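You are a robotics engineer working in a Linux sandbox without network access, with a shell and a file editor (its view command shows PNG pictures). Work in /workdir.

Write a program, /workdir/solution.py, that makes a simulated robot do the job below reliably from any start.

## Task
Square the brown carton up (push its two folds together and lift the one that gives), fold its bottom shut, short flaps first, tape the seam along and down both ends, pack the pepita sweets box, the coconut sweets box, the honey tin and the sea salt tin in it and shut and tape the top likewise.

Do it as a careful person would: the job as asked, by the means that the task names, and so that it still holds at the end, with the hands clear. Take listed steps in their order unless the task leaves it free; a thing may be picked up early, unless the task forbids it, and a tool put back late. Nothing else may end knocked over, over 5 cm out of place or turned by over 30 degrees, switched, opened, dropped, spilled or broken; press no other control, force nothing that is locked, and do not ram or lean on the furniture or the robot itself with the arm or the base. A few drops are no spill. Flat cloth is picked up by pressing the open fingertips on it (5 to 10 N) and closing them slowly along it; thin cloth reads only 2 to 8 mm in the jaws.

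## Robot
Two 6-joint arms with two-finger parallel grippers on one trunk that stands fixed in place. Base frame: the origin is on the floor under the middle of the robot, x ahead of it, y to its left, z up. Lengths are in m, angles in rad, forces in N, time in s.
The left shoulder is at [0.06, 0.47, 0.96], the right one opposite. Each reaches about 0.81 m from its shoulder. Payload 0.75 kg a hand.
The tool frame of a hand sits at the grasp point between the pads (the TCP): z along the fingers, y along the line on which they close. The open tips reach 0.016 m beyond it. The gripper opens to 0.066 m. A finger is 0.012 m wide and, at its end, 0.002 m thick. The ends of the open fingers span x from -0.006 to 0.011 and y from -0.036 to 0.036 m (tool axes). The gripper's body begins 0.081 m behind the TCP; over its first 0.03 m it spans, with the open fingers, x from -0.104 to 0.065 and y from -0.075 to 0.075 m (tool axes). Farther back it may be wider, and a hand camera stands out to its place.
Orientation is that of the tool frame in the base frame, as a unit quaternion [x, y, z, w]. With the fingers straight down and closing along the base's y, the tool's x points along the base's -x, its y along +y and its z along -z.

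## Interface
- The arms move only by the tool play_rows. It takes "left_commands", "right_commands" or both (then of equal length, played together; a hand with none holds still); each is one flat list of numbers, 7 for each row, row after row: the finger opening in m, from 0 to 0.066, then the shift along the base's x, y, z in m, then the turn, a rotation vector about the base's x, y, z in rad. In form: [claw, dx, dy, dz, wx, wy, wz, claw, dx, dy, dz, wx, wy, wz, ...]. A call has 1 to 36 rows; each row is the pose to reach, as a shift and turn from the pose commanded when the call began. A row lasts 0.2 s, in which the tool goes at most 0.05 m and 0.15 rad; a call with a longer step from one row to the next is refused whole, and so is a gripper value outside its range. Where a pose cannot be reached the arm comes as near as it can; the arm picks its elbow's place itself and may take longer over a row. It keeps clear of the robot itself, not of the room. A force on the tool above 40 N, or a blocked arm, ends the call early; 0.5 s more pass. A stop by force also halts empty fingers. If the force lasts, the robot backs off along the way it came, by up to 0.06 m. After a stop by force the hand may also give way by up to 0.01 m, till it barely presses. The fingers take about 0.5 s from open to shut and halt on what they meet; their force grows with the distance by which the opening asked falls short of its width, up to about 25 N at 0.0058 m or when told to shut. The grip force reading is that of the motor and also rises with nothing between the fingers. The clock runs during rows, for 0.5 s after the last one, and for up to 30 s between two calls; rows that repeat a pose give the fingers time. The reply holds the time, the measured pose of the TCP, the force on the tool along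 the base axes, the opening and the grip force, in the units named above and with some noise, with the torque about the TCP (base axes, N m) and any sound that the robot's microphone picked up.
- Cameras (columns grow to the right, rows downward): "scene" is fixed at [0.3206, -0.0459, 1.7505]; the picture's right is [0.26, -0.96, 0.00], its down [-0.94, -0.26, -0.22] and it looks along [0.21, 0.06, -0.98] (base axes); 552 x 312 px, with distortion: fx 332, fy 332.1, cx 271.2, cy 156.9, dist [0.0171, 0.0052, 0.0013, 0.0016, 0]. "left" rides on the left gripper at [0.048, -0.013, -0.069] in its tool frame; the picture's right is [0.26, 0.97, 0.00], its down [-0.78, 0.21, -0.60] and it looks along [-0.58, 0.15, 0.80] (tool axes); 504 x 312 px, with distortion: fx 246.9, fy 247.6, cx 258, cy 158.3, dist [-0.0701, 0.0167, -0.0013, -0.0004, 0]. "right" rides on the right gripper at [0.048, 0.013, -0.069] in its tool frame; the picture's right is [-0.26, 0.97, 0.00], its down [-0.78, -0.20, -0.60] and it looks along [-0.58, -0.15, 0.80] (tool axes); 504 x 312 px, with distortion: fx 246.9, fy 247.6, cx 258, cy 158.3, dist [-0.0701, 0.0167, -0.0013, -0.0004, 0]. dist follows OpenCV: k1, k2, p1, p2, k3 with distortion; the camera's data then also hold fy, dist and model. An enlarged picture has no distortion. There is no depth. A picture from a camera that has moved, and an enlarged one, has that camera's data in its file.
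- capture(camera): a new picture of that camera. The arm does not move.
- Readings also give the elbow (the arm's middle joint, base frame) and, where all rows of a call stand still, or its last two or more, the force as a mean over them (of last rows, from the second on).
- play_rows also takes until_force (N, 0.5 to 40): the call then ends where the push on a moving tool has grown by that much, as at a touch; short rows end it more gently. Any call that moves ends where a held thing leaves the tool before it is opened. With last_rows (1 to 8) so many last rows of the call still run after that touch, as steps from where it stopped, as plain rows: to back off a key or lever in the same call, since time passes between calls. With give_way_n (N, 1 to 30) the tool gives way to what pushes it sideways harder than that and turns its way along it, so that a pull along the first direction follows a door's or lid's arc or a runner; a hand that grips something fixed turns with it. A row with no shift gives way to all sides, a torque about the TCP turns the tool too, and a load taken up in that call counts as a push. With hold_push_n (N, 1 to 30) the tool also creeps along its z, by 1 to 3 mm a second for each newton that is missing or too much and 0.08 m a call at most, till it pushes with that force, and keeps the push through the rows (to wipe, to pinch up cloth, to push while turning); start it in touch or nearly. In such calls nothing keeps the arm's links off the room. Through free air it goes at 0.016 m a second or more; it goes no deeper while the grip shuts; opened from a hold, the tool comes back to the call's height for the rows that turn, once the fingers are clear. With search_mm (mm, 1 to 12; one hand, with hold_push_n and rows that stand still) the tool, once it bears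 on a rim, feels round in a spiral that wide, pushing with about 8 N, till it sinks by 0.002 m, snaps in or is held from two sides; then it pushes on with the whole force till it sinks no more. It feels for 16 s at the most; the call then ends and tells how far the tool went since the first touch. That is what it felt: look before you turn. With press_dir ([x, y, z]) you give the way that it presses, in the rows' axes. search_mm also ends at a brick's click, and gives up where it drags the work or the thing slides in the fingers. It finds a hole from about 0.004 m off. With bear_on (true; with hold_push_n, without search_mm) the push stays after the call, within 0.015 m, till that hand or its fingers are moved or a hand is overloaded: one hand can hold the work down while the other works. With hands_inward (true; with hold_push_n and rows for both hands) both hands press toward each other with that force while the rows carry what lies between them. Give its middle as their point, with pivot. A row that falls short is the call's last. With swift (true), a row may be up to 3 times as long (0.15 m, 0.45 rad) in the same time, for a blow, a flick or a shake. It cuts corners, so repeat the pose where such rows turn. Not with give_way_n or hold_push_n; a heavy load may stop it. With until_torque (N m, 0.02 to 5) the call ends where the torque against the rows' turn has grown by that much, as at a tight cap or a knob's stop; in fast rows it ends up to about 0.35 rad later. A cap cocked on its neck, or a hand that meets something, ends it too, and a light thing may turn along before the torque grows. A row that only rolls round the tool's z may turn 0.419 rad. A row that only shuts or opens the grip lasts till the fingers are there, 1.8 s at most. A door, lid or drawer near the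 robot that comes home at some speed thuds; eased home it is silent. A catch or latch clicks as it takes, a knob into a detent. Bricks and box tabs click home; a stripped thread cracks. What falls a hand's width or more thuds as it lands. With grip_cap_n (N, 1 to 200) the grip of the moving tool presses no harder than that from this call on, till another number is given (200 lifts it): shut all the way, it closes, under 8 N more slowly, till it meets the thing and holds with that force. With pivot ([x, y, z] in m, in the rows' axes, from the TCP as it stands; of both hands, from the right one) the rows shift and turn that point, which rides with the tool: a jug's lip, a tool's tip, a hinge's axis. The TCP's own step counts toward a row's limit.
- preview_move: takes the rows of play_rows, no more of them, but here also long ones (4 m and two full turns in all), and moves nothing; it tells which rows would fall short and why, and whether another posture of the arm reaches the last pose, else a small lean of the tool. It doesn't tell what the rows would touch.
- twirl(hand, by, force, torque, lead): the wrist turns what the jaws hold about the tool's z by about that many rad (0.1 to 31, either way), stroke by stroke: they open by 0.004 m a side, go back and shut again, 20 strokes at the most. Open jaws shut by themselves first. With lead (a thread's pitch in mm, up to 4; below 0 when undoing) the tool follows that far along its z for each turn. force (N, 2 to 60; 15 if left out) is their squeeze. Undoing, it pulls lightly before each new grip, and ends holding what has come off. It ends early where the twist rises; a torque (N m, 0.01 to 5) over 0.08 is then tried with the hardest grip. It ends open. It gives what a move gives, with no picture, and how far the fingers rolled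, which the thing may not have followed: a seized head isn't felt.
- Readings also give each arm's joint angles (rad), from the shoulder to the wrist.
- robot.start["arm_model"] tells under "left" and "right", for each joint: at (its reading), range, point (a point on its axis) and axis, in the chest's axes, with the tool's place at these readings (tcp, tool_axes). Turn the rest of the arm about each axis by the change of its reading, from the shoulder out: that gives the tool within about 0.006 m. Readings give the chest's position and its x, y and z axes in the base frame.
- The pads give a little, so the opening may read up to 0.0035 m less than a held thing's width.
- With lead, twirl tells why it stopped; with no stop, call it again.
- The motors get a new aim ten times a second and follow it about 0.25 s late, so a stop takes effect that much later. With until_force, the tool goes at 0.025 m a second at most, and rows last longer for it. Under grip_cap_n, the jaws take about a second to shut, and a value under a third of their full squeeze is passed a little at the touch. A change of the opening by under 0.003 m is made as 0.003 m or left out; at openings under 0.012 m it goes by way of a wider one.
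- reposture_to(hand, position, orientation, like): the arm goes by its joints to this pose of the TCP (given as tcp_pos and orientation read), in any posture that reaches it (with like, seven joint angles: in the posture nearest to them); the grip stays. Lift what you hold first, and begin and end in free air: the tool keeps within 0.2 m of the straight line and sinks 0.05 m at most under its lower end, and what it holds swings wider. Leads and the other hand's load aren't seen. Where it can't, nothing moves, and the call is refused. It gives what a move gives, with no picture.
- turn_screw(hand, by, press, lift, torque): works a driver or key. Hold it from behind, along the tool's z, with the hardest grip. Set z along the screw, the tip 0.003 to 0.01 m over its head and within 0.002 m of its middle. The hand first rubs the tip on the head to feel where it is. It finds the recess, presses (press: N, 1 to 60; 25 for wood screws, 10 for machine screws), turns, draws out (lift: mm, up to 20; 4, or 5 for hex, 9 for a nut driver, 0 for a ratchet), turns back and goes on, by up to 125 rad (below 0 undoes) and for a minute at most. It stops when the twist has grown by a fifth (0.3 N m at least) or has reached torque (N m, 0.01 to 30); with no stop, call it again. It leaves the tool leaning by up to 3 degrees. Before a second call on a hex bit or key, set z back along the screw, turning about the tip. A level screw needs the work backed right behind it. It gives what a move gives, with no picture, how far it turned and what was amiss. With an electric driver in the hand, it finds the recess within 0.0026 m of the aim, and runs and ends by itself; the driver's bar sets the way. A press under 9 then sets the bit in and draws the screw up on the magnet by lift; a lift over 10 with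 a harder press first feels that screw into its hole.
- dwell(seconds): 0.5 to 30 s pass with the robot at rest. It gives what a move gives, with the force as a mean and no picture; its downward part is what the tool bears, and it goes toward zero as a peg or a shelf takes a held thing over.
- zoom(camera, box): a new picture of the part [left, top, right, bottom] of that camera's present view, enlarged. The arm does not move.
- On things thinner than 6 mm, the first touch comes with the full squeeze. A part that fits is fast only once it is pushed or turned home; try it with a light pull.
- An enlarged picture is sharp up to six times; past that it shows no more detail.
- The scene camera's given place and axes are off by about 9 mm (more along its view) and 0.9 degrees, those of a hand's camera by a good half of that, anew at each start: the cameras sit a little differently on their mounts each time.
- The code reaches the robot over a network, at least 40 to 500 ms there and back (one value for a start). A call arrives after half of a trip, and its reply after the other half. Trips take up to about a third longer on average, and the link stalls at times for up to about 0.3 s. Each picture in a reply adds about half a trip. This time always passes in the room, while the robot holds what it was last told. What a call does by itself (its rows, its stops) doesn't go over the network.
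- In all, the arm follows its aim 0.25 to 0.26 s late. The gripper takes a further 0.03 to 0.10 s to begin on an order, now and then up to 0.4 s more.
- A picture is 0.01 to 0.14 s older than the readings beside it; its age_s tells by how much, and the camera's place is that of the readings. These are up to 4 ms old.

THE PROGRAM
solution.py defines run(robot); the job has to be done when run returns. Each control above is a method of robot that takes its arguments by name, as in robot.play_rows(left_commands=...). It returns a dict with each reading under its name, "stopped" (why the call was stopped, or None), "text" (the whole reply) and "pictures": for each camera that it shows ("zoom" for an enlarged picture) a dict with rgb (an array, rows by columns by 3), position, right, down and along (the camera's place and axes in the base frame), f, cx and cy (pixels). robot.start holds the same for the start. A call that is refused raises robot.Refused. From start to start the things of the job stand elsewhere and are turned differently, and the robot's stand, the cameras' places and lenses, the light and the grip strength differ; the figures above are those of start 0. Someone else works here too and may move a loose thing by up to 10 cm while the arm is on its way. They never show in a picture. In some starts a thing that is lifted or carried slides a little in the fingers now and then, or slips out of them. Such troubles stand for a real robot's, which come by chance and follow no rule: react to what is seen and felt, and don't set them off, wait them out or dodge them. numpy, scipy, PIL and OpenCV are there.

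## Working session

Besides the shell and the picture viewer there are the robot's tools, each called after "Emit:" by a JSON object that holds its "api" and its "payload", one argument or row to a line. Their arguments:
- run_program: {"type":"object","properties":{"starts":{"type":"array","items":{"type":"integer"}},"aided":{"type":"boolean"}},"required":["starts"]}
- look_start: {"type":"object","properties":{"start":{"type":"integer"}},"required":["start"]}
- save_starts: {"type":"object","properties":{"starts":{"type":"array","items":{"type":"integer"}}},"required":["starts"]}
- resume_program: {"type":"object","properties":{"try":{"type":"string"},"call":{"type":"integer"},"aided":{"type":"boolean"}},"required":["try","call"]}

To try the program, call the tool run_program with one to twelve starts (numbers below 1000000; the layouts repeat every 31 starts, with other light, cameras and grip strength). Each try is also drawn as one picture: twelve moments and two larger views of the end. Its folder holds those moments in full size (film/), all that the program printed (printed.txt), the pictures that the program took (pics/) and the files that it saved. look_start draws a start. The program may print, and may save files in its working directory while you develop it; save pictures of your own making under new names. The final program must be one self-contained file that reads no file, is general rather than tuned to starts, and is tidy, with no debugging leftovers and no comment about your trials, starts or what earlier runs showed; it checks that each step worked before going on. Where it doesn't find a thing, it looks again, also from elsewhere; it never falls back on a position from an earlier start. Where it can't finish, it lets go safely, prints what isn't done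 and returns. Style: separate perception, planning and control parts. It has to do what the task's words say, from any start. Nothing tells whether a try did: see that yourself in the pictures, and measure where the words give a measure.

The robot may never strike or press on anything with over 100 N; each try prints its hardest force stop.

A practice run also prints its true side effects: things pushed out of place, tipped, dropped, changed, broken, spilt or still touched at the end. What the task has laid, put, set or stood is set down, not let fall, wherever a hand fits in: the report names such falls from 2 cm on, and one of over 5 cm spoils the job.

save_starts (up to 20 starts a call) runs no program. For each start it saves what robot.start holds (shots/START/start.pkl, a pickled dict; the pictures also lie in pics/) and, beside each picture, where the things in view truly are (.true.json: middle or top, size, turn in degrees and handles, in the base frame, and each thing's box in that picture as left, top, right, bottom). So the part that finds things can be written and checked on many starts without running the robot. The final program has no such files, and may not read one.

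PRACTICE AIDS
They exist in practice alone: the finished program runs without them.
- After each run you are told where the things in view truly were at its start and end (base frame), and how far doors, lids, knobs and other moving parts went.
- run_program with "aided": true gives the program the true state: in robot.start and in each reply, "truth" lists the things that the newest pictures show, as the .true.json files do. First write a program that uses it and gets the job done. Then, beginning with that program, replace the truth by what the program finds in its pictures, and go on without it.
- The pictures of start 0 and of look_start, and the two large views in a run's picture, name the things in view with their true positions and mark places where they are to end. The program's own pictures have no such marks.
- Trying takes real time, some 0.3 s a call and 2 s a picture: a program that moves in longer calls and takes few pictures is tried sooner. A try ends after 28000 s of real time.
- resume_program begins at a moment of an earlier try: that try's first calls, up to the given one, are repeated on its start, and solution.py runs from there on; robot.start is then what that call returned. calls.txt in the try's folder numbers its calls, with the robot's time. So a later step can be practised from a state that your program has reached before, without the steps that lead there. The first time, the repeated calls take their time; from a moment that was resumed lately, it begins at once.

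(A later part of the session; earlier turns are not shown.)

Emit:
{"api": "run_program", "payload": {
  "starts": [9,10,16,17],
  "aided": true
}}

```text
start 9: the program ran to its end; ended at 1789 s after 1271 calls; force stops 0; side effects: none; picture: runs/084_start9/film.png
truly, at the start (base frame, m): pepita sweets box middle [0.494, 0.118, 0.753], turned 83.0 degrees; brown carton inside top [0.504, -0.182, 0.803], turned -85.0 degrees; coconut sweets box middle [0.596, 0.217, 0.758], turned 91.0 degrees; honey tin middle [0.59, 0.112, 0.759], turned 87.0 degrees; sea salt tin middle [0.5, 0.223, 0.759], turned 87.0 degrees; brown carton left bottom flap middle [0.464, -0.155, 0.738], turned to 0.0 degrees (shut 90.0, open 0.0); brown carton front bottom flap middle [0.462, -0.185, 0.732], turned to 0.0 degrees (shut 90.0, open 0.0); brown carton left wall middle [0.546, -0.148, 0.738], turned to 2.0 degrees (shut 90.0, open 0.0); brown carton back bottom flap middle [0.474, -0.325, 0.741], turned to 0.0 degrees (shut 90.0, open 0.0); brown carton back wall middle [0.56, -0.318, 0.741], turned to 178.0 degrees (shut 90.0, open 0.0); brown carton left top flap middle [0.628, -0.142, 0.738], turned to 0.0 degrees (shut 90.0, open 0.0); brown carton front top flap middle [0.634, -0.171, 0.732], turned to 0.0 degrees (shut 90.0, open 0.0)
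truly, at the end (base frame, m): brown carton middle [0.536, -0.029, 0.782], turned -19.0 degrees; honey tin middle [0.556, -0.147, 0.758], turned -23.0 degrees; brown carton back top flap middle [0.498, -0.138, 0.855], turned to 53.0 degrees (shut 90.0, open 0.0)
truly, parts that move: brown carton left bottom flap turns from 90 (shut) to 0 (open) degrees: 0 at the start, -0.1 to 98.5 on the way, 89.7 at the end; brown carton front bottom flap turns from 90 (shut) to 0 (open) degrees: 0 at the start, -3.6 to 90.4 on the way, 90 at the end; brown carton left wall turns from 90 (shut) to 0 (open) degrees: 2 at the start, 2 to 135 on the way, 90.2 at the end; brown carton back bottom flap turns from 90 (shut) to 0 (open) degrees: 0 at the start, -0.5 to 90.4 on the way, 90 at the end; brown carton back wall turns from 90 (shut) to 0 (open) degrees: 178 at the start, 45 to 178 on the way, 89.8 at the end; brown carton left top flap turns from 90 (shut) to 0 (open) degrees: 0 at the start, 0 to 142 on the way, 87.2 at the end; brown carton front top flap turns from 90 (shut) to 0 (open) degrees: 0 at the start, -0.6 to 90.3 on the way, 51.7 at the end; brown carton back top flap turns from 90 (shut) to 0 (open) degrees: 0 at the start, -4.5 to 90.3 on the way, 53 at the end
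Not done: shut and tape its top; put the tape gun

start 10: the program ran to its end; ended at 1432 s after 1061 calls; force stops 0; side effects: none; picture: runs/084_start10/film.png
truly, at the start (base frame, m): brown carton middle [0.468, -0.113, 0.732], turned -84.0 degrees; pepita sweets box middle [0.472, 0.192, 0.753], turned 86.0 degrees; brown carton inside top [0.424, -0.118, 0.803], turned -84.0 degrees; coconut sweets box middle [0.569, 0.297, 0.758], turned 94.0 degrees; honey tin middle [0.568, 0.192, 0.759], turned 90.0 degrees; sea salt tin middle [0.473, 0.297, 0.759], turned 90.0 degrees; parts board middle [0.52, 0.242, 0.734], turned 90.0 degrees; brown carton left bottom flap middle [0.383, -0.092, 0.738], turned to 0.0 degrees (shut 90.0, open 0.0); brown carton front bottom flap middle [0.383, -0.123, 0.732], turned to 0.0 degrees (shut 90.0, open 0.0); brown carton left wall middle [0.465, -0.083, 0.738], turned to 2.0 degrees (shut 90.0, open 0.0); brown carton back bottom flap middle [0.398, -0.262, 0.741], turned to 0.0 degrees (shut 90.0, open 0.0); brown carton back wall middle [0.484, -0.252, 0.741], turned to 178.0 degrees (shut 90.0, open 0.0); brown carton left top flap middle [0.547, -0.074, 0.738], turned to 0.0 degrees (shut 90.0, open 0.0); brown carton front top flap middle [0.554, -0.104, 0.732], turned to 0.0 degrees (shut 90.0, open 0.0); brown carton back top flap middle [0.57, -0.243, 0.741], turned to 0.0 degrees (shut 90.0, open 0.0)
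truly, at the end (base frame, m): brown carton middle [0.441, -0.014, 0.851], turned -172.0 degrees; pepita sweets box middle [0.472, 0.192, 0.753], turned 86.0 degrees; brown carton inside top [0.451, -0.085, 0.896], turned -172.0 degrees; coconut sweets box middle [0.569, 0.297, 0.758], turned 94.0 degrees; honey tin middle [0.568, 0.192, 0.759], turned 90.0 degrees; sea salt tin middle [0.473, 0.297, 0.759], turned 90.0 degrees; brown carton back bottom flap middle [0.45, -0.122, 0.902], turned to 90.2 degrees (shut 90.0, open 0.0); brown carton back wall middle [0.455, -0.157, 0.851], turned to 92.8 degrees (shut 90.0, open 0.0); brown carton right bottom flap middle [0.382, -0.096, 0.898], turned to 89.9 degrees (shut 90.0, open 0.0); brown carton right wall middle [0.347, -0.1, 0.851], turned to 87.2 degrees (shut 90.0, open 0.0)
truly, parts that move: brown carton left bottom flap turns from 90 (shut) to 0 (open) degrees: 0 at the start, -0.2 to 96.4 on the way, 89.8 at the end; brown carton front bottom flap turns from 90 (shut) to 0 (open) degrees: 0 at the start, -1.7 to 90.4 on the way, 88.6 at the end; brown carton left wall turns from 90 (shut) to 0 (open) degrees: 2 at the start, 2 to 135 on the way, 87.2 at the end; brown carton back bottom flap turns from 90 (shut) to 0 (open) degrees: 0 at the start, 0 to 90.4 on the way, 90.2 at the end; brown carton back wall turns from 90 (shut) to 0 (open) degrees: 178 at the start, 45 to 178 on the way, 92.8 at the end; brown carton left top flap turns from 90 (shut) to 0 (open) degrees: 0 at the start, 0 to 0 on the way, 0 at the end; brown carton front top flap turns from 90 (shut) to 0 (open) degrees: 0 at the start, -2.3 to 3 on the way, -0.4 at the end; brown carton back top flap turns from 90 (shut) to 0 (open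) degrees: 0 at the start, -0.4 to 5.1 on the way, 1.7 at the end
Not done: shut and tape its bottom; turn it over;

start 16: the program ran to its end; ended at 1997 s after 1312 calls; force stops 0; side effects: none; picture: runs/084_start16/film.png
truly, at the start (base frame, m): pepita sweets box middle [0.473, 0.146, 0.753], turned 94.0 degrees; brown carton inside top [0.423, -0.162, 0.803], turned -96.0 degrees; coconut sweets box middle [0.554, 0.263, 0.758], turned 102.0 degrees; honey tin middle [0.568, 0.159, 0.759], turned 98.0 degrees; sea salt tin middle [0.459, 0.25, 0.759], turned 98.0 degrees; brown carton left bottom flap middle [0.389, -0.128, 0.738], turned to 0.0 degrees (shut 90.0, open 0.0); brown carton front bottom flap middle [0.382, -0.158, 0.732], turned to 0.0 degrees (shut 90.0, open 0.0); brown carton left wall middle [0.471, -0.137, 0.738], turned to 2.0 degrees (shut 90.0, open 0.0); brown carton back bottom flap middle [0.367, -0.297, 0.741], turned to 0.0 degrees (shut 90.0, open 0.0); brown carton back wall middle [0.453, -0.306, 0.741], turned to 178.0 degrees (shut 90.0, open 0.0); brown carton left top flap middle [0.553, -0.146, 0.738], turned to 0.0 degrees (shut 90.0, open 0.0); brown carton front top flap middle [0.554, -0.176, 0.732], turned to 0.0 degrees (shut 90.0, open 0.0); brown carton back top flap middle [0.539, -0.315, 0.741], turned to 0.0 degrees (shut 90.0, open 0.0); parts board middle [0.514, 0.202, 0.734], turned 98.0 degrees; red tape gun middle [0.544, -0.504, 0.759], turned -6.0 degrees
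truly, at the end (base frame, m): brown carton middle [0.506, -0.029, 0.782], turned -12.0 degrees; red tape gun middle [0.544, -0.51, 0.759], turned -6.0 degrees; brown carton back top flap middle [0.491, -0.136, 0.833], turned to 90.2 degrees (shut 90.0, open 0.0)
truly, parts that move: brown carton left bottom flap turns from 90 (shut) to 0 (open) degrees: 0 at the start, -0.2 to 97.8 on the way, 89.7 at the end; brown carton front bottom flap turns from 90 (shut) to 0 (open) degrees: 0 at the start, 0 to 90.4 on the way, 90 at the end; brown carton left wall turns from 90 (shut) to 0 (open) degrees: 2 at the start, 2 to 135 on the way, 87.2 at the end; brown carton back bottom flap turns from 90 (shut) to 0 (open) degrees: 0 at the start, 0 to 90.4 on the way, 90 at the end; brown carton back wall turns from 90 (shut) to 0 (open) degrees: 178 at the start, 45 to 178 on the way, 92.8 at the end; brown carton left top flap turns from 90 (shut) to 0 (open) degrees: 0 at the start, 0 to 148.5 on the way, 90 at the end; brown carton front top flap turns from 90 (shut) to 0 (open) degrees: 0 at the start, -1.6 to 90.3 on the way, 90.3 at the end; brown carton back top flap turns from 90 (shut) to 0 (open) degrees: 0 at the start, -3.2 to 90.4 on the way, 90.2 at the end
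The carton is packed and taped shut.

start 17: the program ran to its end; ended at 896 s after 564 calls; force stops 0; side effects: none; picture: runs/084_start17/film.png
truly, at the start (base frame, m): brown carton middle [0.518, -0.129, 0.732], turned -97.0 degrees; pepita sweets box middle [0.486, 0.239, 0.753], turned -34.0 degrees; brown carton inside top [0.474, -0.123, 0.803], turned -97.0 degrees; coconut sweets box middle [0.529, 0.103, 0.758], turned -26.0 degrees; honey tin middle [0.438, 0.156, 0.759], turned -30.0 degrees; sea salt tin middle [0.577, 0.186, 0.759], turned -30.0 degrees; parts board middle [0.505, 0.172, 0.734], turned -30.0 degrees; brown carton front bottom flap middle [0.433, -0.118, 0.732], turned to 0.0 degrees (shut 90.0, open 0.0); brown carton left bottom flap middle [0.441, -0.089, 0.738], turned to 0.0 degrees (shut 90.0, open 0.0); brown carton back bottom flap middle [0.415, -0.257, 0.741], turned to 0.0 degrees (shut 90.0, open 0.0); brown carton left wall middle [0.522, -0.099, 0.738], turned to 2.0 degrees (shut 90.0, open 0.0); brown carton back wall middle [0.501, -0.268, 0.741], turned to 178.0 degrees (shut 90.0, open 0.0); brown carton left top flap middle [0.604, -0.11, 0.738], turned to 0.0 degrees (shut 90.0, open 0.0); brown carton front top flap middle [0.604, -0.14, 0.732], turned to 0.0 degrees (shut 90.0, open 0.0); brown carton back top flap middle [0.586, -0.279, 0.741], turned to 0.0 degrees (shut 90.0, open 0.0)
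truly, at the end (base frame, m): brown carton middle [0.442, 0.01, 0.851], turned 171.0 degrees; pepita sweets box middle [0.486, 0.239, 0.753], turned -34.0 degrees; brown carton inside top [0.431, -0.061, 0.896], turned 171.0 degrees; coconut sweets box middle [0.529, 0.103, 0.758], turned -26.0 degrees; honey tin middle [0.438, 0.156, 0.759], turned -30.0 degrees; sea salt tin middle [0.577, 0.186, 0.759], turned -30.0 degrees; brown carton back bottom flap middle [0.419, -0.103, 0.923], turned to 53.2 degrees (shut 90.0, open 0.0); brown carton back wall middle [0.415, -0.131, 0.851], turned to 92.5 degrees (shut 90.0, open 0.0); brown carton right bottom flap middle [0.363, -0.052, 0.897], turned to 92.6 degrees (shut 90.0, open 0.0)
truly, parts that move: brown carton front bottom flap turns from 90 (shut) to 0 (open) degrees: 0 at the start, -1.3 to 90.3 on the way, 52.7 at the end; brown carton left bottom flap turns from 90 (shut) to 0 (open) degrees: 0 at the start, -0.2 to 100.5 on the way, 88.6 at the end; brown carton back bottom flap turns from 90 (shut) to 0 (open) degrees: 0 at the start, -0.1 to 90.4 on the way, 53.2 at the end; brown carton left wall turns from 90 (shut) to 0 (open) degrees: 2 at the start, 2 to 135 on the way, 87.5 at the end; brown carton back wall turns from 90 (shut) to 0 (open) degrees: 178 at the start, 45 to 178 on the way, 92.5 at the end; brown carton left top flap turns from 90 (shut) to 0 (open) degrees: 0 at the start, 0 to 0 on the way, 0 at the end; brown carton front top flap turns from 90 (shut) to 0 (open) degrees: 0 at the start, -0.6 to 2.7 on the way, 1.8 at the end; brown carton back top flap turns from 90 (shut) to 0 (open) degrees: 0 at the start, -0.9 to 2.6 on the way, -0.8 at the end
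Not done: shut and tape its bottom; turn it over;
```

```bash
cd /workdir; for s in 10 17; do echo "== $s"; cut -c1-520 runs/084_start$s/out.txt | grep -v "^Setback" | sed 's/attempt:[0-9]*>//' | tail -n +8 | head -40; done
```

```text
== 10
m37 215 t317 creased carton [ 0.431 -0.087  0.851] yaw -1.4 sk 2 fl [46 -1 44  0] | true [ 0.436 -0.013  0.851] 179.0 LBF=45 LW=87 RBF=44
228 nipped 0.0186 LBF=45 LW=87 RBF=147 [-1  0  0] [-3  3  3] [ 0  0 -1] [-2  4  3]
m35 237 t348 nipped carton [ 0.427 -0.081  0.851] yaw 0.3 sk 2 fl [45 -2 88  1] | true [ 0.43  -0.006  0.851] -179.0 LBF=45 LW=87 RBF=88
274 locked LBF=96 LW=87 [-1  3  8] [1 1 3] [1 0 3] [-4  3 -3]
292 held FBF=87 LW=87 [-1  1 15] [0 0 7] [ 0  0 -3] [-2  2 -2]
m36 f47 slide 0 24 flat 24.0 [sw4.2 -1 [2 0 0]] [sw5.0 -2 [ 1 -1  0]] 4.8/13 5.1/16r 5.3/16r | [sw6.8 -3 [3 0 3]] 8.3/3r 8.5/8r 9.0/8r | 8.9/10 8.4/10r 8.6/11r 8.8/11r | [sw5.0 0 [4 0 4]] 5.2/-5Sr 5.8/-9 5.3/-10 [sw6.8 -3 [10 -1  3]] 6.4/-8 6.1/-9r | 5.9/-10 5.0/-12S 406 SETBACK the strip of tape is not whole seal:2374>tape_seam:2247
m32/33 424 locked KTF=4 FBF=88 LW=87 [-2  3  9] [0 1 3] [0 0 1] [-2 -1 -1]
444 held KTF=3 FBF=88 LW=87 [-1  1 15] [3 0 8] [ 0  0 -1] [-1  0 -1]
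m31 f37 f39 slide 0 19 flat 24.0 [sw4.6 -1 [2 0 0]] [sw4.6 -1 [1 0 0]] [sw5.3 -2 [ 1 -1  0]] 4.7/12 5.2/16rr 4.9/16 FS[sw7.7 -1 [2 0 2]] 5.3/14r 5.8/15 | [sw10.3 -4 [7 0 4]] FS8.6/7 8.4/8r 8.4/8r | 8.8/9 8.5/10r 9.0/11r 8.4/11r | [sw11.0 -1 [13  0  3]] 5.3/-4 5.3/-9Sr 5.6/-10 [sw10.8 -0 [16  0  2]] 5.6/-10 5.6/-11 | 5.2/-13 3.2/-16S 584 SETBACK the strip of tape is not whole seal:2374>tape_seam:2247
m30/31 604 locked KTF=4 FBF=88 LW=87 [-3  4 10] [1 0 4] [0 0 1] [ 1 -2  2]
624 held KTF=3 FBF=88 LW=87 [ 0  2 16] [-1 -1  7] [ 0  1 -2] [ 0  1 -3]
m29 m33 f41 slide 0 24 flat 24.0 [sw4.4 -1 [ 0  0 -1]] [sw4.4 -1 [1 0 0]] [sw5.6 -2 [ 1 -1  0]] 4.8/13 5.2/16r 3.1/16r | [sw6.8 -4 [3 0 3]] 8.1/2r 8.3/9r 8.2/9r | 8.1/10 8.6/10 [sw2.7 -3 [2 0 3]] 8.7/7r 8.6/8r 8.3/8r 8.1/8r | [sw2.1 -0 [ 4 -1  4]] 5.1/-4Sr 5.1/-6 5.4/-9r | 5.4/-11 1.8/-16S 740 SETBACK the roller does not bear on the carton seal:2374>tape_seam:2239>use_gun:2270>lay_tape:2300>cut>press
749 SETBACK the strip of tape is not whole seal:2374>tape_seam:2247
m32/33 767 locked KTF=4 FBF=88 LW=87 [-2  2  8] [-1  0  4] [1 0 1] [ 0  1 -1]
784 held KTF=3 FBF=88 LW=87 [ 0  0 14] [ 0 -2  7] [-1  0 -1] [ 0  2 -2]
m32 f50 slide 0 18 flat 24.0 [sw4.9 -1 [ 0  0 -1]] [sw4.8 -1 [2 0 0]] [sw5.5 -2 [ 1 -2  0]] 4.7/13 5.1/14r 5.3/15r | [sw7.8 -4 [2 0 2]] 8.4/5r 8.4/5r 8.5/6r | 8.3/9 8.2/10r 8.9/10r 8.5/11r | [sw5.4 0 [3 0 3]] [sw5.5 1 [3 0 3]] 5.1/-7 5.5/-8r 5.2/-11r | 5.4/-12 2.5/-16S 884 SETBACK the roller does not bear on the carton seal:2374>tape_seam:2239>use_gun:2270>lay_tape:2300>cut>press
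893 SETBACK the strip of tape is not whole seal:2374>tape_seam:2247
m33/33 915 locked KTF=4 FBF=88 LW=87 [-4  5  9] [ 0 -1  4] [-2  0  0] [2 1 1]
932 held KTF=3 FBF=88 LW=87 [-1  1 15] [-1  0  7] [ 0  0 -1] [ 0  2 -2]
m29 m33 f49 slide 0 14 flat 24.0 [sw4.7 -1 [1 0 0]] [sw4.9 -1 [ 0 -1  0]] [sw5.5 -2 [ 1 -2  0]] 4.8/14 5.2/15r 5.3/16r | [sw7.5 -4 [3 0 4]] 8.3/4r 8.3/6r 8.2/7r | 8.5/9 8.8/10r 8.1/10r 8.2/10r | [sw7.8 -1 [ 6 -1  3]] 6.1/-6Sr 5.2/-7 5.2/-9 [sw9.4 -2 [11  0  2]] 6.4/-10 5.6/-10r | 5.2/-11 3.6/-16S 1053 SETBACK the strip of tape is not whole seal:2374>tape_seam:2247
Not done: shut and tape its bottom; turn it over; move it to be packed; pack the honey tin; pack the sea salt tin; pack the coconut sweets box; pack the pepita sweets box; shut and tape its top; put the tape gun back
calls 1061 t 1431.7
== 17
m37 220 t363 creased carton [ 0.434 -0.096  0.849] yaw -4.0 sk 3 fl [47  0 45  0] | true [ 0.45  -0.029  0.851] 176.0 LBF=46 LW=87 RBF=44
233 SETBACK stopped in row 2 (right hand): the held thing left the tool; the commanded pose is now the measured one seal:2371>fold_short_flaps:2190>nip_near_flap:2173>grip
235 nipped 0.0168 LBF=46 LW=88 RBF=154 [0 0 1] [1 2 0] [ 0  2 -2] [3 1 3]
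m31 245 t401 nipped carton [ 0.437 -0.09   0.849] yaw -2.0 sk 2 fl [45 -1 90  1] | true [ 0.449 -0.023  0.851] 178.0 LBF=46 LW=88 RBF=93
284 locked LBF=91 LW=87 RBF=93 [ 0 -1  6] [1 1 1] [1 1 1] [-2  5  4]
305 held FBF=87 LW=87 RBF=93 [ 0 -2 14] [ 1 -2  5] [ 0  1 -1] [-3  2 -1]
m36 f51 slide 0 13 flat 24.0 [sw0.2 -1 [2 1 1]] [sw1.2 -2 [ 3 -1  2]] 5.5/4r 6.4/5r 5.3/5r | 347 SETBACK stopped in row 1 (right hand): the held thing left the tool; the commanded pose is now the measured one seal:2374>tape_seam:2239>use_gun:2270>lay_tape:2293>line_up>fly>move
The tape gun has slipped from the hand.
f35 f48 362 SETBACK the strip of tape is not whole seal:2374>tape_seam:2247
m36/30 379 locked KBF=53 LW=87 RBF=93 [0 0 5] [1 0 1] [0 0 0] [-1  0  1]
400 held FBF=88 LW=87 RBF=93 [ 1 -1 15] [2 0 5] [ 0  0 -1] [-2  1 -2]
m34 f48 408 SETBACK no room or reach to take up the tape gun seal:2374>tape_seam:2239>use_gun:2255>hoisting_spot>easiest
m35/29 430 locked KBF=53 LW=87 RBF=93 [ 1 -1  5] [ 0 -1  1] [1 1 0] [-3  0  1]
448 held FBF=88 LW=87 RBF=93 [ 0 -1 14] [ 0 -1  5] [ 0  0 -1] [ 0  1 -1]
m33 f51 456 SETBACK no room or reach to take up the tape gun seal:2374>tape_seam:2239>use_gun:2255>hoisting_spot>easiest
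m33/28 478 locked KBF=53 LW=87 RBF=93 [0 1 6] [1 0 2] [0 0 0] [-1 -1  1]
499 held FBF=87 LW=87 RBF=93 [ 0 -1 14] [-1 -2  5] [ 0  0 -1] [-1  1 -1]
m32 f44 507 SETBACK no room or reach to take up the tape gun seal:2374>tape_seam:2239>use_gun:2255>hoisting_spot>easiest
m34/24 526 locked KBF=53 LW=87 RBF=93 [0 0 5] [0 0 1] [1 0 1] [-1  1  2]
540 held FBF=88 LW=87 RBF=93 [ 0  1 16] [ 1 -2  7] [ 0  0 -2] [-1  0 -2]
m29 m27 f38 f37 556 SETBACK no room or reach to take up the tape gun seal:2374>tape_seam:2239>use_gun:2255>hoisting_spot>easiest
Not done: shut and tape its bottom; turn it over; move it to be packed; pack the honey tin; pack the sea salt tin; pack the coconut sweets box; pack the pepita sweets box; shut and tape its top; put the tape gun back
calls 564 t 895.9
```

```bash
cd /workdir; for s in 9 16; do echo "== $s"; cut -c1-520 runs/084_start$s/out.txt | grep -v "^Setback" | sed 's/attempt:[0-9]*>//' | grep "SETBACK\|slide\|slipped\|confirm"; done; sed -n '/^def tape_legs/,/^def carrying_gun/p' part/4_strokes.py
```

```text
== 9
254 SETBACK stopped in row 2 (right hand): the held thing left the tool; the commanded pose is now the measured one seal:2371>fold_short_flaps:2190>nip_near_flap:2173>grip
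m44 f57 slide 0 -0 flat 24.0 [sw3.0 -1 [0 1 0]] [sw3.5 -1 [0 0 1]] 4.6/14 4.8/16r 4.6/16r | [sw6.2 -1 [ 4  0 -1]] 8.2/6r 8.6/8r 8.5/9r | 8.1/10 9.1/12r 8.3/12r 8.2/12r | [sw4.9 -0 [7 1 0]] 4.4/-9r 5.7/-10r 5.6/-12r | 5.1/-13 4.9/-15S 452 SETBACK stopped in row 13 (right hand): the held thing left the tool; the commanded pose is now the measured one seal:2374>tape_seam:2239>use_gun:2277>put_gun_down:2282>bear_gun:2315>move
The tape gun has slipped from the hand.
f19 f23 f19 469 SETBACK the tape gun is not to be seen seal:2374>tape_seam:2245>find_gun:2045>find
f78 667 SETBACK stopped in row 6 (left hand): the held thing left the tool; the commanded pose is now the measured one pack:2420>hand_over:2395>move
m40 f74 696 SETBACK stopped in row 6 (left hand): the held thing left the tool; the commanded pose is now the measured one pack:2420>hand_over:2395>move
m41 f76 727 SETBACK stopped in row 12 (left hand): the held thing left the tool; the commanded pose is now the measured one pack:2420>hand_over:2395>move
966 SETBACK stopped in row 2 (right hand): the held thing left the tool; the commanded pose is now the measured one seal:2371>fold_short_flaps:2190>nip_near_flap:2173>grip
967 SETBACK stopped in row 1 (right hand): the held thing left the tool; the commanded pose is now the measured one seal:2371>fold_short_flaps:2190>nip_near_flap:2173>grip
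m36 f9 f13 f32 1058 SETBACK no room or reach to take up the tape gun seal:2374>tape_seam:2239>use_gun:2255>hoisting_spot>easiest
m39 f17 f34 1104 SETBACK no room or reach to take up the tape gun seal:2374>tape_seam:2239>use_gun:2255>hoisting_spot>easiest
m40 f20 f29 f29 1157 SETBACK no room or reach to take up the tape gun seal:2374>tape_seam:2239>use_gun:2255>hoisting_spot>easiest
m37 f19 f17 f25 1212 SETBACK the tape gun is not to be seen seal:2374>tape_seam:2239>use_gun:2254>find_gun:2045>find
m36 f32 f34 1263 SETBACK no room or reach to take up the tape gun seal:2374>tape_seam:2239>use_gun:2255>hoisting_spot>easiest
== 16
220 SETBACK stopped in row 2 (right hand): the held thing left the tool; the commanded pose is now the measured one seal:2371>fold_short_flaps:2190>nip_near_flap:2173>grip
m42 f58 slide 0 -0 flat 24.0 [sw1.0 0 [0 0 1]] [sw3.0 -2 [ 3 -3  0]] 6.2/4r 5.5/5r 5.3/5r | [sw1.7 -1 [0 0 2]] 9.2/3r 9.2/4r 8.2/6r | 8.2/6 8.4/6r 8.1/6r 8.5/7r | [sw-1.9 0 [-3  0  0]] -0.2/-13rr 359 SETBACK the roller does not bear on the carton seal:2374>tape_seam:2239>use_gun:2270>lay_tape:2299>roll>press
368 SETBACK the strip of tape is not whole seal:2374>tape_seam:2247
m32 f56 slide 0 -1 flat 24.0 [sw1.4 -1 [0 0 2]] [sw2.9 -2 [ 2 -3  0]] 6.1/4 6.5/6r 5.7/6r | [sw2.6 -1 [0 1 2]] 9.3/1r 8.1/1r 8.5/2r | 9.0/4 9.0/4r 8.8/4r 8.2/4r | [sw1.3 0 [0 0 0]] 5.9/-0r 5.4/-2r 5.2/-3r | 5.1/-4 4.9/-6S m33 bare 0 506 t798 shut and tap carton [ 0.439 -0.092  0.85 ] yaw 1.6 sk 3 fl [89 80 90 85] | true [ 0.442 -0.013  0.851] -177.0 LW=87 RBF=92
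882 SETBACK stopped in row 2 (right hand): the held thing left the tool; the commanded pose is now the measured one seal:2371>fold_short_flaps:2190>nip_near_flap:2173>grip
m37 f56 slide 0 -4 flat 34.0 [sw-0.5 -2 [-1 -2  2]] [sw2.2 -2 [ 4 -3  1]] 5.6/3r 5.1/3r 5.5/3r | [sw1.5 -1 [0 0 2]] 8.1/2r 8.6/4rr 8.3/5r | 9.1/6 8.2/6r 8.3/6r 8.8/6r | [sw1.7 -3 [0 0 0]] -0.7/-9 1017 SETBACK the roller does not bear on the carton seal:2374>tape_seam:2239>use_gun:2270>lay_tape:2299>roll>press
1026 SETBACK the strip of tape is not whole seal:2374>tape_seam:2247
m29 m34 f58 slide 0 -4 flat 24.0 [sw0.4 -1 [ 0 -1  2]] [sw3.4 -2 [ 4 -3  1]] 5.5/4rSr 6.0/5r 5.3/5r | [sw3.5 -2 [0 0 2]] 9.0/2r 10.5/6r 9.1/6r | 10.2/7 8.6/7r 8.5/7r 8.2/7r | [sw3.8 -3 [1 0 2]] 0.4/-16rS 1138 SETBACK the roller does not bear on the carton seal:2374>tape_seam:2239>use_gun:2270>lay_tape:2299>roll>press
1147 SETBACK the strip of tape is not whole seal:2374>tape_seam:2247
m30 f60 slide 0 -0 flat 24.0 [sw-1.6 -1 [-1 -2  1]] [sw0.5 -2 [ 3 -3  1]] 5.6/4rSr 5.6/5r 6.3/6r | [sw0.4 1 [0 0 2]] 9.8/1r 8.6/3rr 8.3/4r | 10.7/5 8.4/5r 8.6/5r 8.4/5r | [sw0.5 -0 [0 0 1]] 5.1/-1r 5.1/-2 6.7/-3 [sw-6.7 -8 [-2  1  3]] [sw-8.2 1 [0 0 3]] [sw-6.0 -4 [-3  0  2]] 5.9/0 6.3/0r | 6.5/-1r 5.1/-1SrS m34 bare 0 1290 t1965 shut and tap carton [ 0.491 -0.108  0.784] yaw -12.5 sk -3 fl [89 79 87 76] | true [ 0.506 -0.029  0.782] -12.0 LW=87
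def tape_legs(flatter=0):
    """The legs of the tape gun's stroke, with the roller's places as for roller_at.

    A gun that is held flatter bears harder on the near wall, but asks more of the arm's reach.
    """
    upper, middle, lower = 34 - flatter * vec(1, 0.7, 0.3)
    return {'beside': [(0.06, 0.035, 72)],
            'to the far wall': [(0.13, 0.03, 56), (0.131, -0.02, 68), (0.126, -0.054, 80), (0.121, -0.054, 80)],
            'up': [(0.113, -0.054, 81), (0.113, -0.034, 76), (0.113, -0.013, 68)],
            'to the top': [(0.122, -0.009, 67), (0.12, 0.009, 64), (0.109, 0.023, 58), (0.08, 0.026, 44),
                           (0.08, 0.02, 44)],
            'over': [(x, 0.012, 44) for x in (0.08, 0.048, 0.015)],
            'along': [(x, 0.012, 42) for x in (0.015, -0.02, -0.055, -0.089)],
            'to the near wall': [(-0.098, 0.017, 41), (-0.125, 0.015, lower), (-0.127, -0.006, upper),
                                 (-0.121, -0.006, upper)],
            'down': [(-0.113, -0.006, upper), (-0.113, -0.018, middle), (-0.113, -0.035, lower)],
            'cut': [(-0.113, -0.05, 35), (-0.114, -0.05, 50), (-0.118, -0.05, 61)],
            'off': [(-0.142, -0.048, 58), (-0.142, 0.06, 55)]}


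def taping(flatter=0):
    return roller_at(*np.transpose(sum(tape_legs(flatter).values(), []))) @ ON_HANDLE


def carrying_gun(spot, carton_pose):
```

```bash
cd /workdir; cat tools/guntrace.py; python3 tools/guntrace.py 84/10 355 400 | cut -c1-200
```

```text
#!/usr/bin/env python3
"""guntrace RUN/START LO HI: true roller place in the true carton frame"""
exec(open('/workdir/tools/lib.py').read())
from scipy.optimize import least_squares
log = load(*map(int, sys.argv[1].split('/')))[0]; lo, hi = map(int, sys.argv[2:4]); T = {}; C0=None; last=None
for e in log:
    now = {t['name'].replace('brown carton ', ''): t for t in e.get('truth', [])}; T.update(now)
    if not lo <= e['n'] <= hi or 'view' in e or 'red tape gun' not in now: continue
    c, g = T['brown carton'], T['red tape gun']
    lw = T['left wall']['now']
    C = upright(*c['centre'], c['yaw']); C = upright(*place_of(C @ shift(y=.072 if abs(c['yaw'])>90 else -.072)), wrapped(c['yaw'], 180))
    C0 = C if C0 is None else C0
    goal, hand, push, o = e['arms']['right']
    G0 = hand @ inverse(ON_HANDLE)
    def G(v): return at(vec(*g['centre']) - place_of(G0)) @ G0 @ about_y(v[0]) @ about_z(v[1])
    v = least_squares(lambda v: moved(G(v), [(-.0935, -.018, 0)])[0] - g['handles'][0], [0, 0]).x
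    r = place_of(inverse(C) @ G(v) @ ROLLER) - HALF_HIGH * Z
    m = place_of(inverse(C) @ G0 @ ROLLER) - HALF_HIGH * Z
    ax = (inverse(C) @ G(v))[:3, 0]
    w = e['where'].split('>'); w = [x.split(':')[0] for x in w]
    row = '%d %-8s roller %s pitch %.0f sw %.0f tl %.0f cart %s %d f%s %s %s' % (e['n'], w[-2][:8], (r * 1e3).round().astype(int), np.degrees(np.arctan2(-ax[2], ax[0])), *v, (place_of(C - C0) * 1e3).round().astype(int), c.get('tilt', 0), np.round(e['right_wrist_force']).astype(int), ' '.join(''.join(w[0] for w in n.replace('back', 'K').split()).upper()[:2] + '%d' % round(t['now']) for n, t in sorted(now.items()) if 'now' in t and abs(t['now']) > 2.5 and abs(t['now']-90) > 1.5 and ('flap' in n)), e.get('heard', ''))
    print(' '.join(row.replace('[ ', '[').split()))
355 lay_tape roller [24 -10 15] pitch 43 sw 4 tl 5 cart [0 0 0] 90 f[3 1 2] FB88
356 press roller [21 -10 14] pitch 42 sw 4 tl 4 cart [0 0 0] 90 f[2 1 3] FB88
357 press roller [22 -10 14] pitch 42 sw 4 tl 4 cart [0 0 0] 90 f[1 1 1] FB88
358 press roller [22 -10 14] pitch 42 sw 4 tl 5 cart [0 0 0] 90 f[1 0 3] FB88
359 press roller [-6 -9 14] pitch 40 sw 4 tl 7 cart [0 0 0] 90 f[2 0 2] FB88 rip
360 press roller [-47 -11 13] pitch 41 sw 4 tl 6 cart [0 0 0] 90 f[1 2 2] FB88 rip
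361 press roller [-44 -10 15] pitch 40 sw 4 tl 8 cart [0 0 0] 90 f[-2 -2 4] FB88
362 press roller [-81 -9 14] pitch 41 sw 4 tl 7 cart [0 0 0] 90 f[2 1 2] FB88 rip
363 press roller [-82 -8 13] pitch 41 sw 4 tl 7 cart [0 -1 0] 90 f[-1 -2 3] FB88
364 fly roller [-85 -9 15] pitch 40 sw 4 tl -1 cart [0 -1 0] 90 f[1 2 -5] FB88
365 fly roller [-114 -8 17] pitch 29 sw 3 tl -1 cart [0 -1 0] 90 f[1 1 -4] FB88
366 fly roller [-121 -5 -2] pitch 22 sw 3 tl -1 cart [0 -1 0] 90 f[0 0 -4] FB88
367 fly roller [-120 -1 -5] pitch 23 sw 4 tl -2 cart [0 -1 0] 90 f[-3 -1 -5] FB88
369 fly roller [-121 1 -10] pitch 26 sw 4 tl -2 cart [0 -1 0] 90 f[-1 -2 -4] FB88
370 press roller [-121 5 -28] pitch 33 sw 6 tl -8 cart [0 -1 0] 90 f[-4 0 -3] FB88
371 press roller [-120 6 -20] pitch 33 sw 6 tl -8 cart [0 -1 0] 90 f[-1 0 -6] FB88 snap, rip
372 press roller [-120 8 -20] pitch 32 sw 6 tl -10 cart [0 -1 0] 90 f[-4 -2 -2] FB88
373 press roller [-120 11 -20] pitch 31 sw 7 tl -11 cart [0 -1 0] 90 f[-4 -2 -3] FB88
374 press roller [-120 13 -20] pitch 31 sw 7 tl -12 cart [0 -1 0] 90 f[-3 0 -3] FB88
375 press roller [-121 12 -33] pitch 34 sw 7 tl -12 cart [0 -1 0] 90 f[-4 -2 -3] FB88
376 press roller [-121 12 -34] pitch 34 sw 7 tl -13 cart [0 -1 0] 90 f[-5 0 -2] FB88
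377 press roller [-121 11 -36] pitch 34 sw 7 tl -13 cart [0 -1 0] 90 f[-4 1 -4] FB88
378 press roller [-121 13 -36] pitch 35 sw 8 tl -15 cart [0 -1 0] 90 f[-4 0 -2] FB88
379 press roller [-120 12 -51] pitch 38 sw 8 tl -15 cart [0 -1 0] 90 f[-4 -2 -3] FB88
380 press roller [-120 13 -52] pitch 38 sw 8 tl -16 cart [0 -1 0] 90 f[-5 -2 -4] FB88
381 fly roller [-152 15 -65] pitch 44 sw 6 tl -12 cart [0 -1 0] 90 f[1 2 -7] FB88
382 fly roller [-152 10 -54] pitch 41 sw 6 tl -13 cart [0 -1 0] 90 f[2 2 -5] FB88
384 fly roller [-147 4 -41] pitch 37 sw 6 tl -13 cart [0 -1 0] 90 f[0 2 -6] FB88
385 press roller [-121 -3 -39] pitch 36 sw 7 tl -13 cart [0 -1 0] 90 f[-1 -2 -3] FB88
386 press roller [-121 5 -26] pitch 34 sw 7 tl -13 cart [0 -1 0] 90 f[-2 0 -6] FB88
387 press roller [-120 6 -22] pitch 33 sw 7 tl -13 cart [0 -1 0] 90 f[-4 -2 -4] FB88
388 press roller [-120 8 -25] pitch 33 sw 7 tl -14 cart [0 -1 0] 90 f[-4 1 -2] FB88
389 press roller [-121 6 -28] pitch 33 sw 7 tl -15 cart [0 -1 0] 90 f[-5 0 -1] FB88
390 press roller [-121 6 -28] pitch 32 sw 7 tl -15 cart [0 -1 0] 90 f[-6 1 -2] FB88
391 press roller [-121 4 -45] pitch 36 sw 8 tl -15 cart [0 -1 0] 90 f[-6 -1 -2] FB88 rip
392 press roller [-121 5 -46] pitch 36 sw 8 tl -16 cart [0 -1 0] 90 f[-6 -2 -2] FB88
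393 press roller [-121 8 -58] pitch 39 sw 8 tl -16 cart [0 -1 0] 90 f[-4 -2 -3] FB88
394 press roller [-120 8 -59] pitch 39 sw 7 tl -16 cart [0 -1 0] 90 f[-6 0 -2] FB88
395 press roller [-125 8 -57] pitch 54 sw 8 tl -17 cart [0 -1 0] 90 f[-6 0 -4] FB88 snap
396 press roller [-124 8 -56] pitch 54 sw 8 tl -18 cart [0 -1 0] 90 f[-5 -1 -3] FB88
397 fly roller [-157 1 -62] pitch 62 sw 5 tl -8 cart [0 -1 0] 90 f[0 0 -5] FB88
398 fly roller [-151 -1 50] pitch 58 sw 5 tl -6 cart [0 -1 0] 90 f[1 0 -5] FB88
399 use_gun roller [-154 1 49] pitch 59 sw 5 tl -7 cart [0 -1 0] 90 f[0 -1 -5] FB88
400 bear_gun roller [ 81 -454 -69] pitch 70 sw 6 tl -3 cart [0 -1 0] 90 f[-2 1 -4] FB88
```

```bash
cd /workdir; python3 tools/guntrace.py 84/16 340 360 | cut -c1-200;  python3 tools/guntrace.py 84/16 1000 1018 | cut -c1-200; python3 tools/guntrace.py 84/16 1122 1139 | cut -c1-200
```

```text
340 press roller [6 -1 13] pitch 47 sw 2 tl 1 cart [0 0 0] 90 f[-1 -1 4] RB92
341 lay_tape roller [5 -1 13] pitch 48 sw 2 tl 1 cart [0 0 0] 90 f[-2 -1 3] RB92
342 lay_tape roller [5 -1 13] pitch 48 sw 2 tl 1 cart [0 0 0] 90 f[-2 0 3] RB92
343 press roller [6 0 13] pitch 46 sw 1 tl 1 cart [0 0 0] 90 f[-1 0 6] RB92
344 press roller [-26 -1 13] pitch 46 sw 2 tl 1 cart [0 0 0] 90 f[2 1 2] RB92 rip
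345 press roller [-60 -4 13] pitch 45 sw 1 tl 1 cart [0 0 0] 90 f[2 0 4] RB92 rip
346 press roller [-94 -3 14] pitch 45 sw 1 tl 2 cart [0 0 0] 90 f[2 0 3] RB92 rip
347 press roller [-97 -3 13] pitch 46 sw 1 tl 1 cart [0 0 0] 90 f[0 -1 4] RB92
348 fly roller [-99 -1 17] pitch 42 sw 1 tl -1 cart [0 0 0] 90 f[3 1 -5] RB92
349 fly roller [-130 1 17] pitch 32 sw 1 tl -1 cart [0 0 0] 90 f[0 2 -5] RB92
350 fly roller [-132 0 -5] pitch 25 sw 1 tl -1 cart [0 0 0] 90 f[0 0 -3] RB92
351 fly roller [-127 0 -6] pitch 25 sw 1 tl -1 cart [0 0 0] 90 f[-2 -2 -4] RB92
353 fly roller [-124 12 -6] pitch 25 sw 1 tl -0 cart [0 0 0] 90 f[-1 -2 -3] RB92
354 press roller [-119 3 -12] pitch 28 sw -0 tl -3 cart [1 0 0] 90 f[-4 -2 -4] RB92 rip
355 press roller [-120 4 -8] pitch 27 sw -1 tl -4 cart [1 0 0] 90 f[-3 0 -6] RB92
356 press roller [-120 3 -3] pitch 26 sw -2 tl -4 cart [1 0 0] 90 f[-5 -2 -3] RB92
357 press roller [-118 4 1] pitch 24 sw -2 tl -5 cart [1 0 0] 90 f[-4 0 0] RB92 rip
358 press roller [-102 -7 14] pitch 18 sw -4 tl -4 cart [3 0 0] 90 f[1 1 -2] RB92
359 press roller [-93 -11 20] pitch 15 sw -4 tl -4 cart [3 0 0] 90 f[0 0 -4] RB92
360 bear_gun roller [-107 1 148] pitch 15 sw -4 tl -4 cart [3 0 0] 90 f[0 0 -6] RB92 snap
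1000 press roller [13 2 13] pitch 45 sw 3 tl 0 cart [0 0 0] 90 f[1 0 2]
1001 press roller [13 5 13] pitch 45 sw 3 tl 1 cart [0 0 0] 90 f[-1 -1 5]
1002 press roller [-20 5 14] pitch 45 sw 3 tl 1 cart [0 0 0] 90 f[3 2 2] rip
1003 press roller [-54 1 14] pitch 45 sw 2 tl 1 cart [0 0 0] 90 f[2 1 2] rip
1004 press roller [-91 3 14] pitch 45 sw 2 tl 1 cart [0 0 0] 90 f[3 2 1] rip
1005 press roller [-90 1 14] pitch 45 sw 2 tl 1 cart [0 0 0] 90 f[2 1 3]
1006 fly roller [-95 5 17] pitch 42 sw 2 tl -1 cart [0 0 0] 90 f[1 2 -6]
1007 fly roller [-123 5 18] pitch 35 sw 3 tl -1 cart [0 0 0] 90 f[1 -1 -4]
1008 fly roller [-124 6 -2] pitch 35 sw 3 tl -1 cart [0 0 0] 90 f[-1 0 -3]
1009 fly roller [-116 6 -3] pitch 34 sw 3 tl -1 cart [0 0 0] 90 f[0 -1 -4]
1011 fly roller [-115 5 3] pitch 33 sw 2 tl -1 cart [0 0 0] 90 f[0 1 -3]
1012 press roller [-111 7 5] pitch 33 sw 2 tl -1 cart [0 0 0] 90 f[-9 0 1]
1013 press roller [-111 6 5] pitch 32 sw 2 tl -2 cart [0 0 0] 90 f[-7 3 1]
1014 press roller [-110 7 5] pitch 30 sw 2 tl -2 cart [0 0 0] 90 f[-8 3 2]
1015 press roller [-109 2 4] pitch 29 sw 2 tl -2 cart [3 -1 0] 90 f[-8 3 2]
1016 press roller [-109 1 6] pitch 27 sw 2 tl -2 cart [8 -1 0] 90 f[-8 2 -1]
1017 press roller [-90 -5 12] pitch 25 sw 2 tl -3 cart [8 -1 0] 90 f[0 0 -6]
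1018 bear_gun roller [-100 -3 122] pitch 25 sw 2 tl -2 cart [8 -1 0] 90 f[0 0 -6] snap
1122 press roller [20 7 13] pitch 45 sw 5 tl 1 cart [0 0 0] 90 f[2 0 2]
1123 press roller [19 6 13] pitch 45 sw 4 tl 1 cart [0 0 0] 90 f[0 -1 4]
1124 press roller [-13 6 13] pitch 45 sw 4 tl 1 cart [0 0 0] 90 f[2 0 4] rip
1125 press roller [-50 5 13] pitch 45 sw 4 tl 1 cart [0 0 0] 90 f[1 2 3] rip
1126 press roller [-83 5 13] pitch 45 sw 4 tl 1 cart [0 0 0] 90 f[2 1 2] rip
1127 fly roller [-86 5 18] pitch 41 sw 4 tl -1 cart [0 0 0] 90 f[3 2 -6]
1128 fly roller [-115 10 22] pitch 30 sw 4 tl -1 cart [0 0 0] 90 f[0 1 -3]
1129 fly roller [-119 8 0] pitch 24 sw 4 tl -1 cart [0 0 0] 90 f[1 0 -3]
1130 fly roller [-115 9 -1] pitch 24 sw 5 tl -1 cart [0 0 0] 90 f[-1 -2 -4]
1132 fly roller [-112 7 2] pitch 23 sw 4 tl -1 cart [0 0 0] 90 f[0 1 -5]
1133 press roller [-108 9 6] pitch 22 sw 4 tl -1 cart [0 0 0] 90 f[-7 1 -5] rip
1134 press roller [-86 -1 13] pitch 20 sw 4 tl -1 cart [0 0 0] 90 f[0 0 0]
1135 press roller [-80 -2 24] pitch 18 sw 4 tl -1 cart [0 0 0] 90 f[-1 -1 -7]
1136 press roller [-75 2 37] pitch 14 sw 4 tl -1 cart [0 0 0] 90 f[0 -1 -7] snap
1137 press roller [-69 1 50] pitch 10 sw 4 tl -1 cart [0 0 0] 90 f[0 -1 -5]
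1138 press roller [-66 2 61] pitch 7 sw 4 tl -1 cart [0 0 0] 90 f[-2 -2 -3]
1139 bear_gun roller [-85 16 177] pitch 7 sw 4 tl -2 cart [0 0 0] 90 f[1 0 -7]
```

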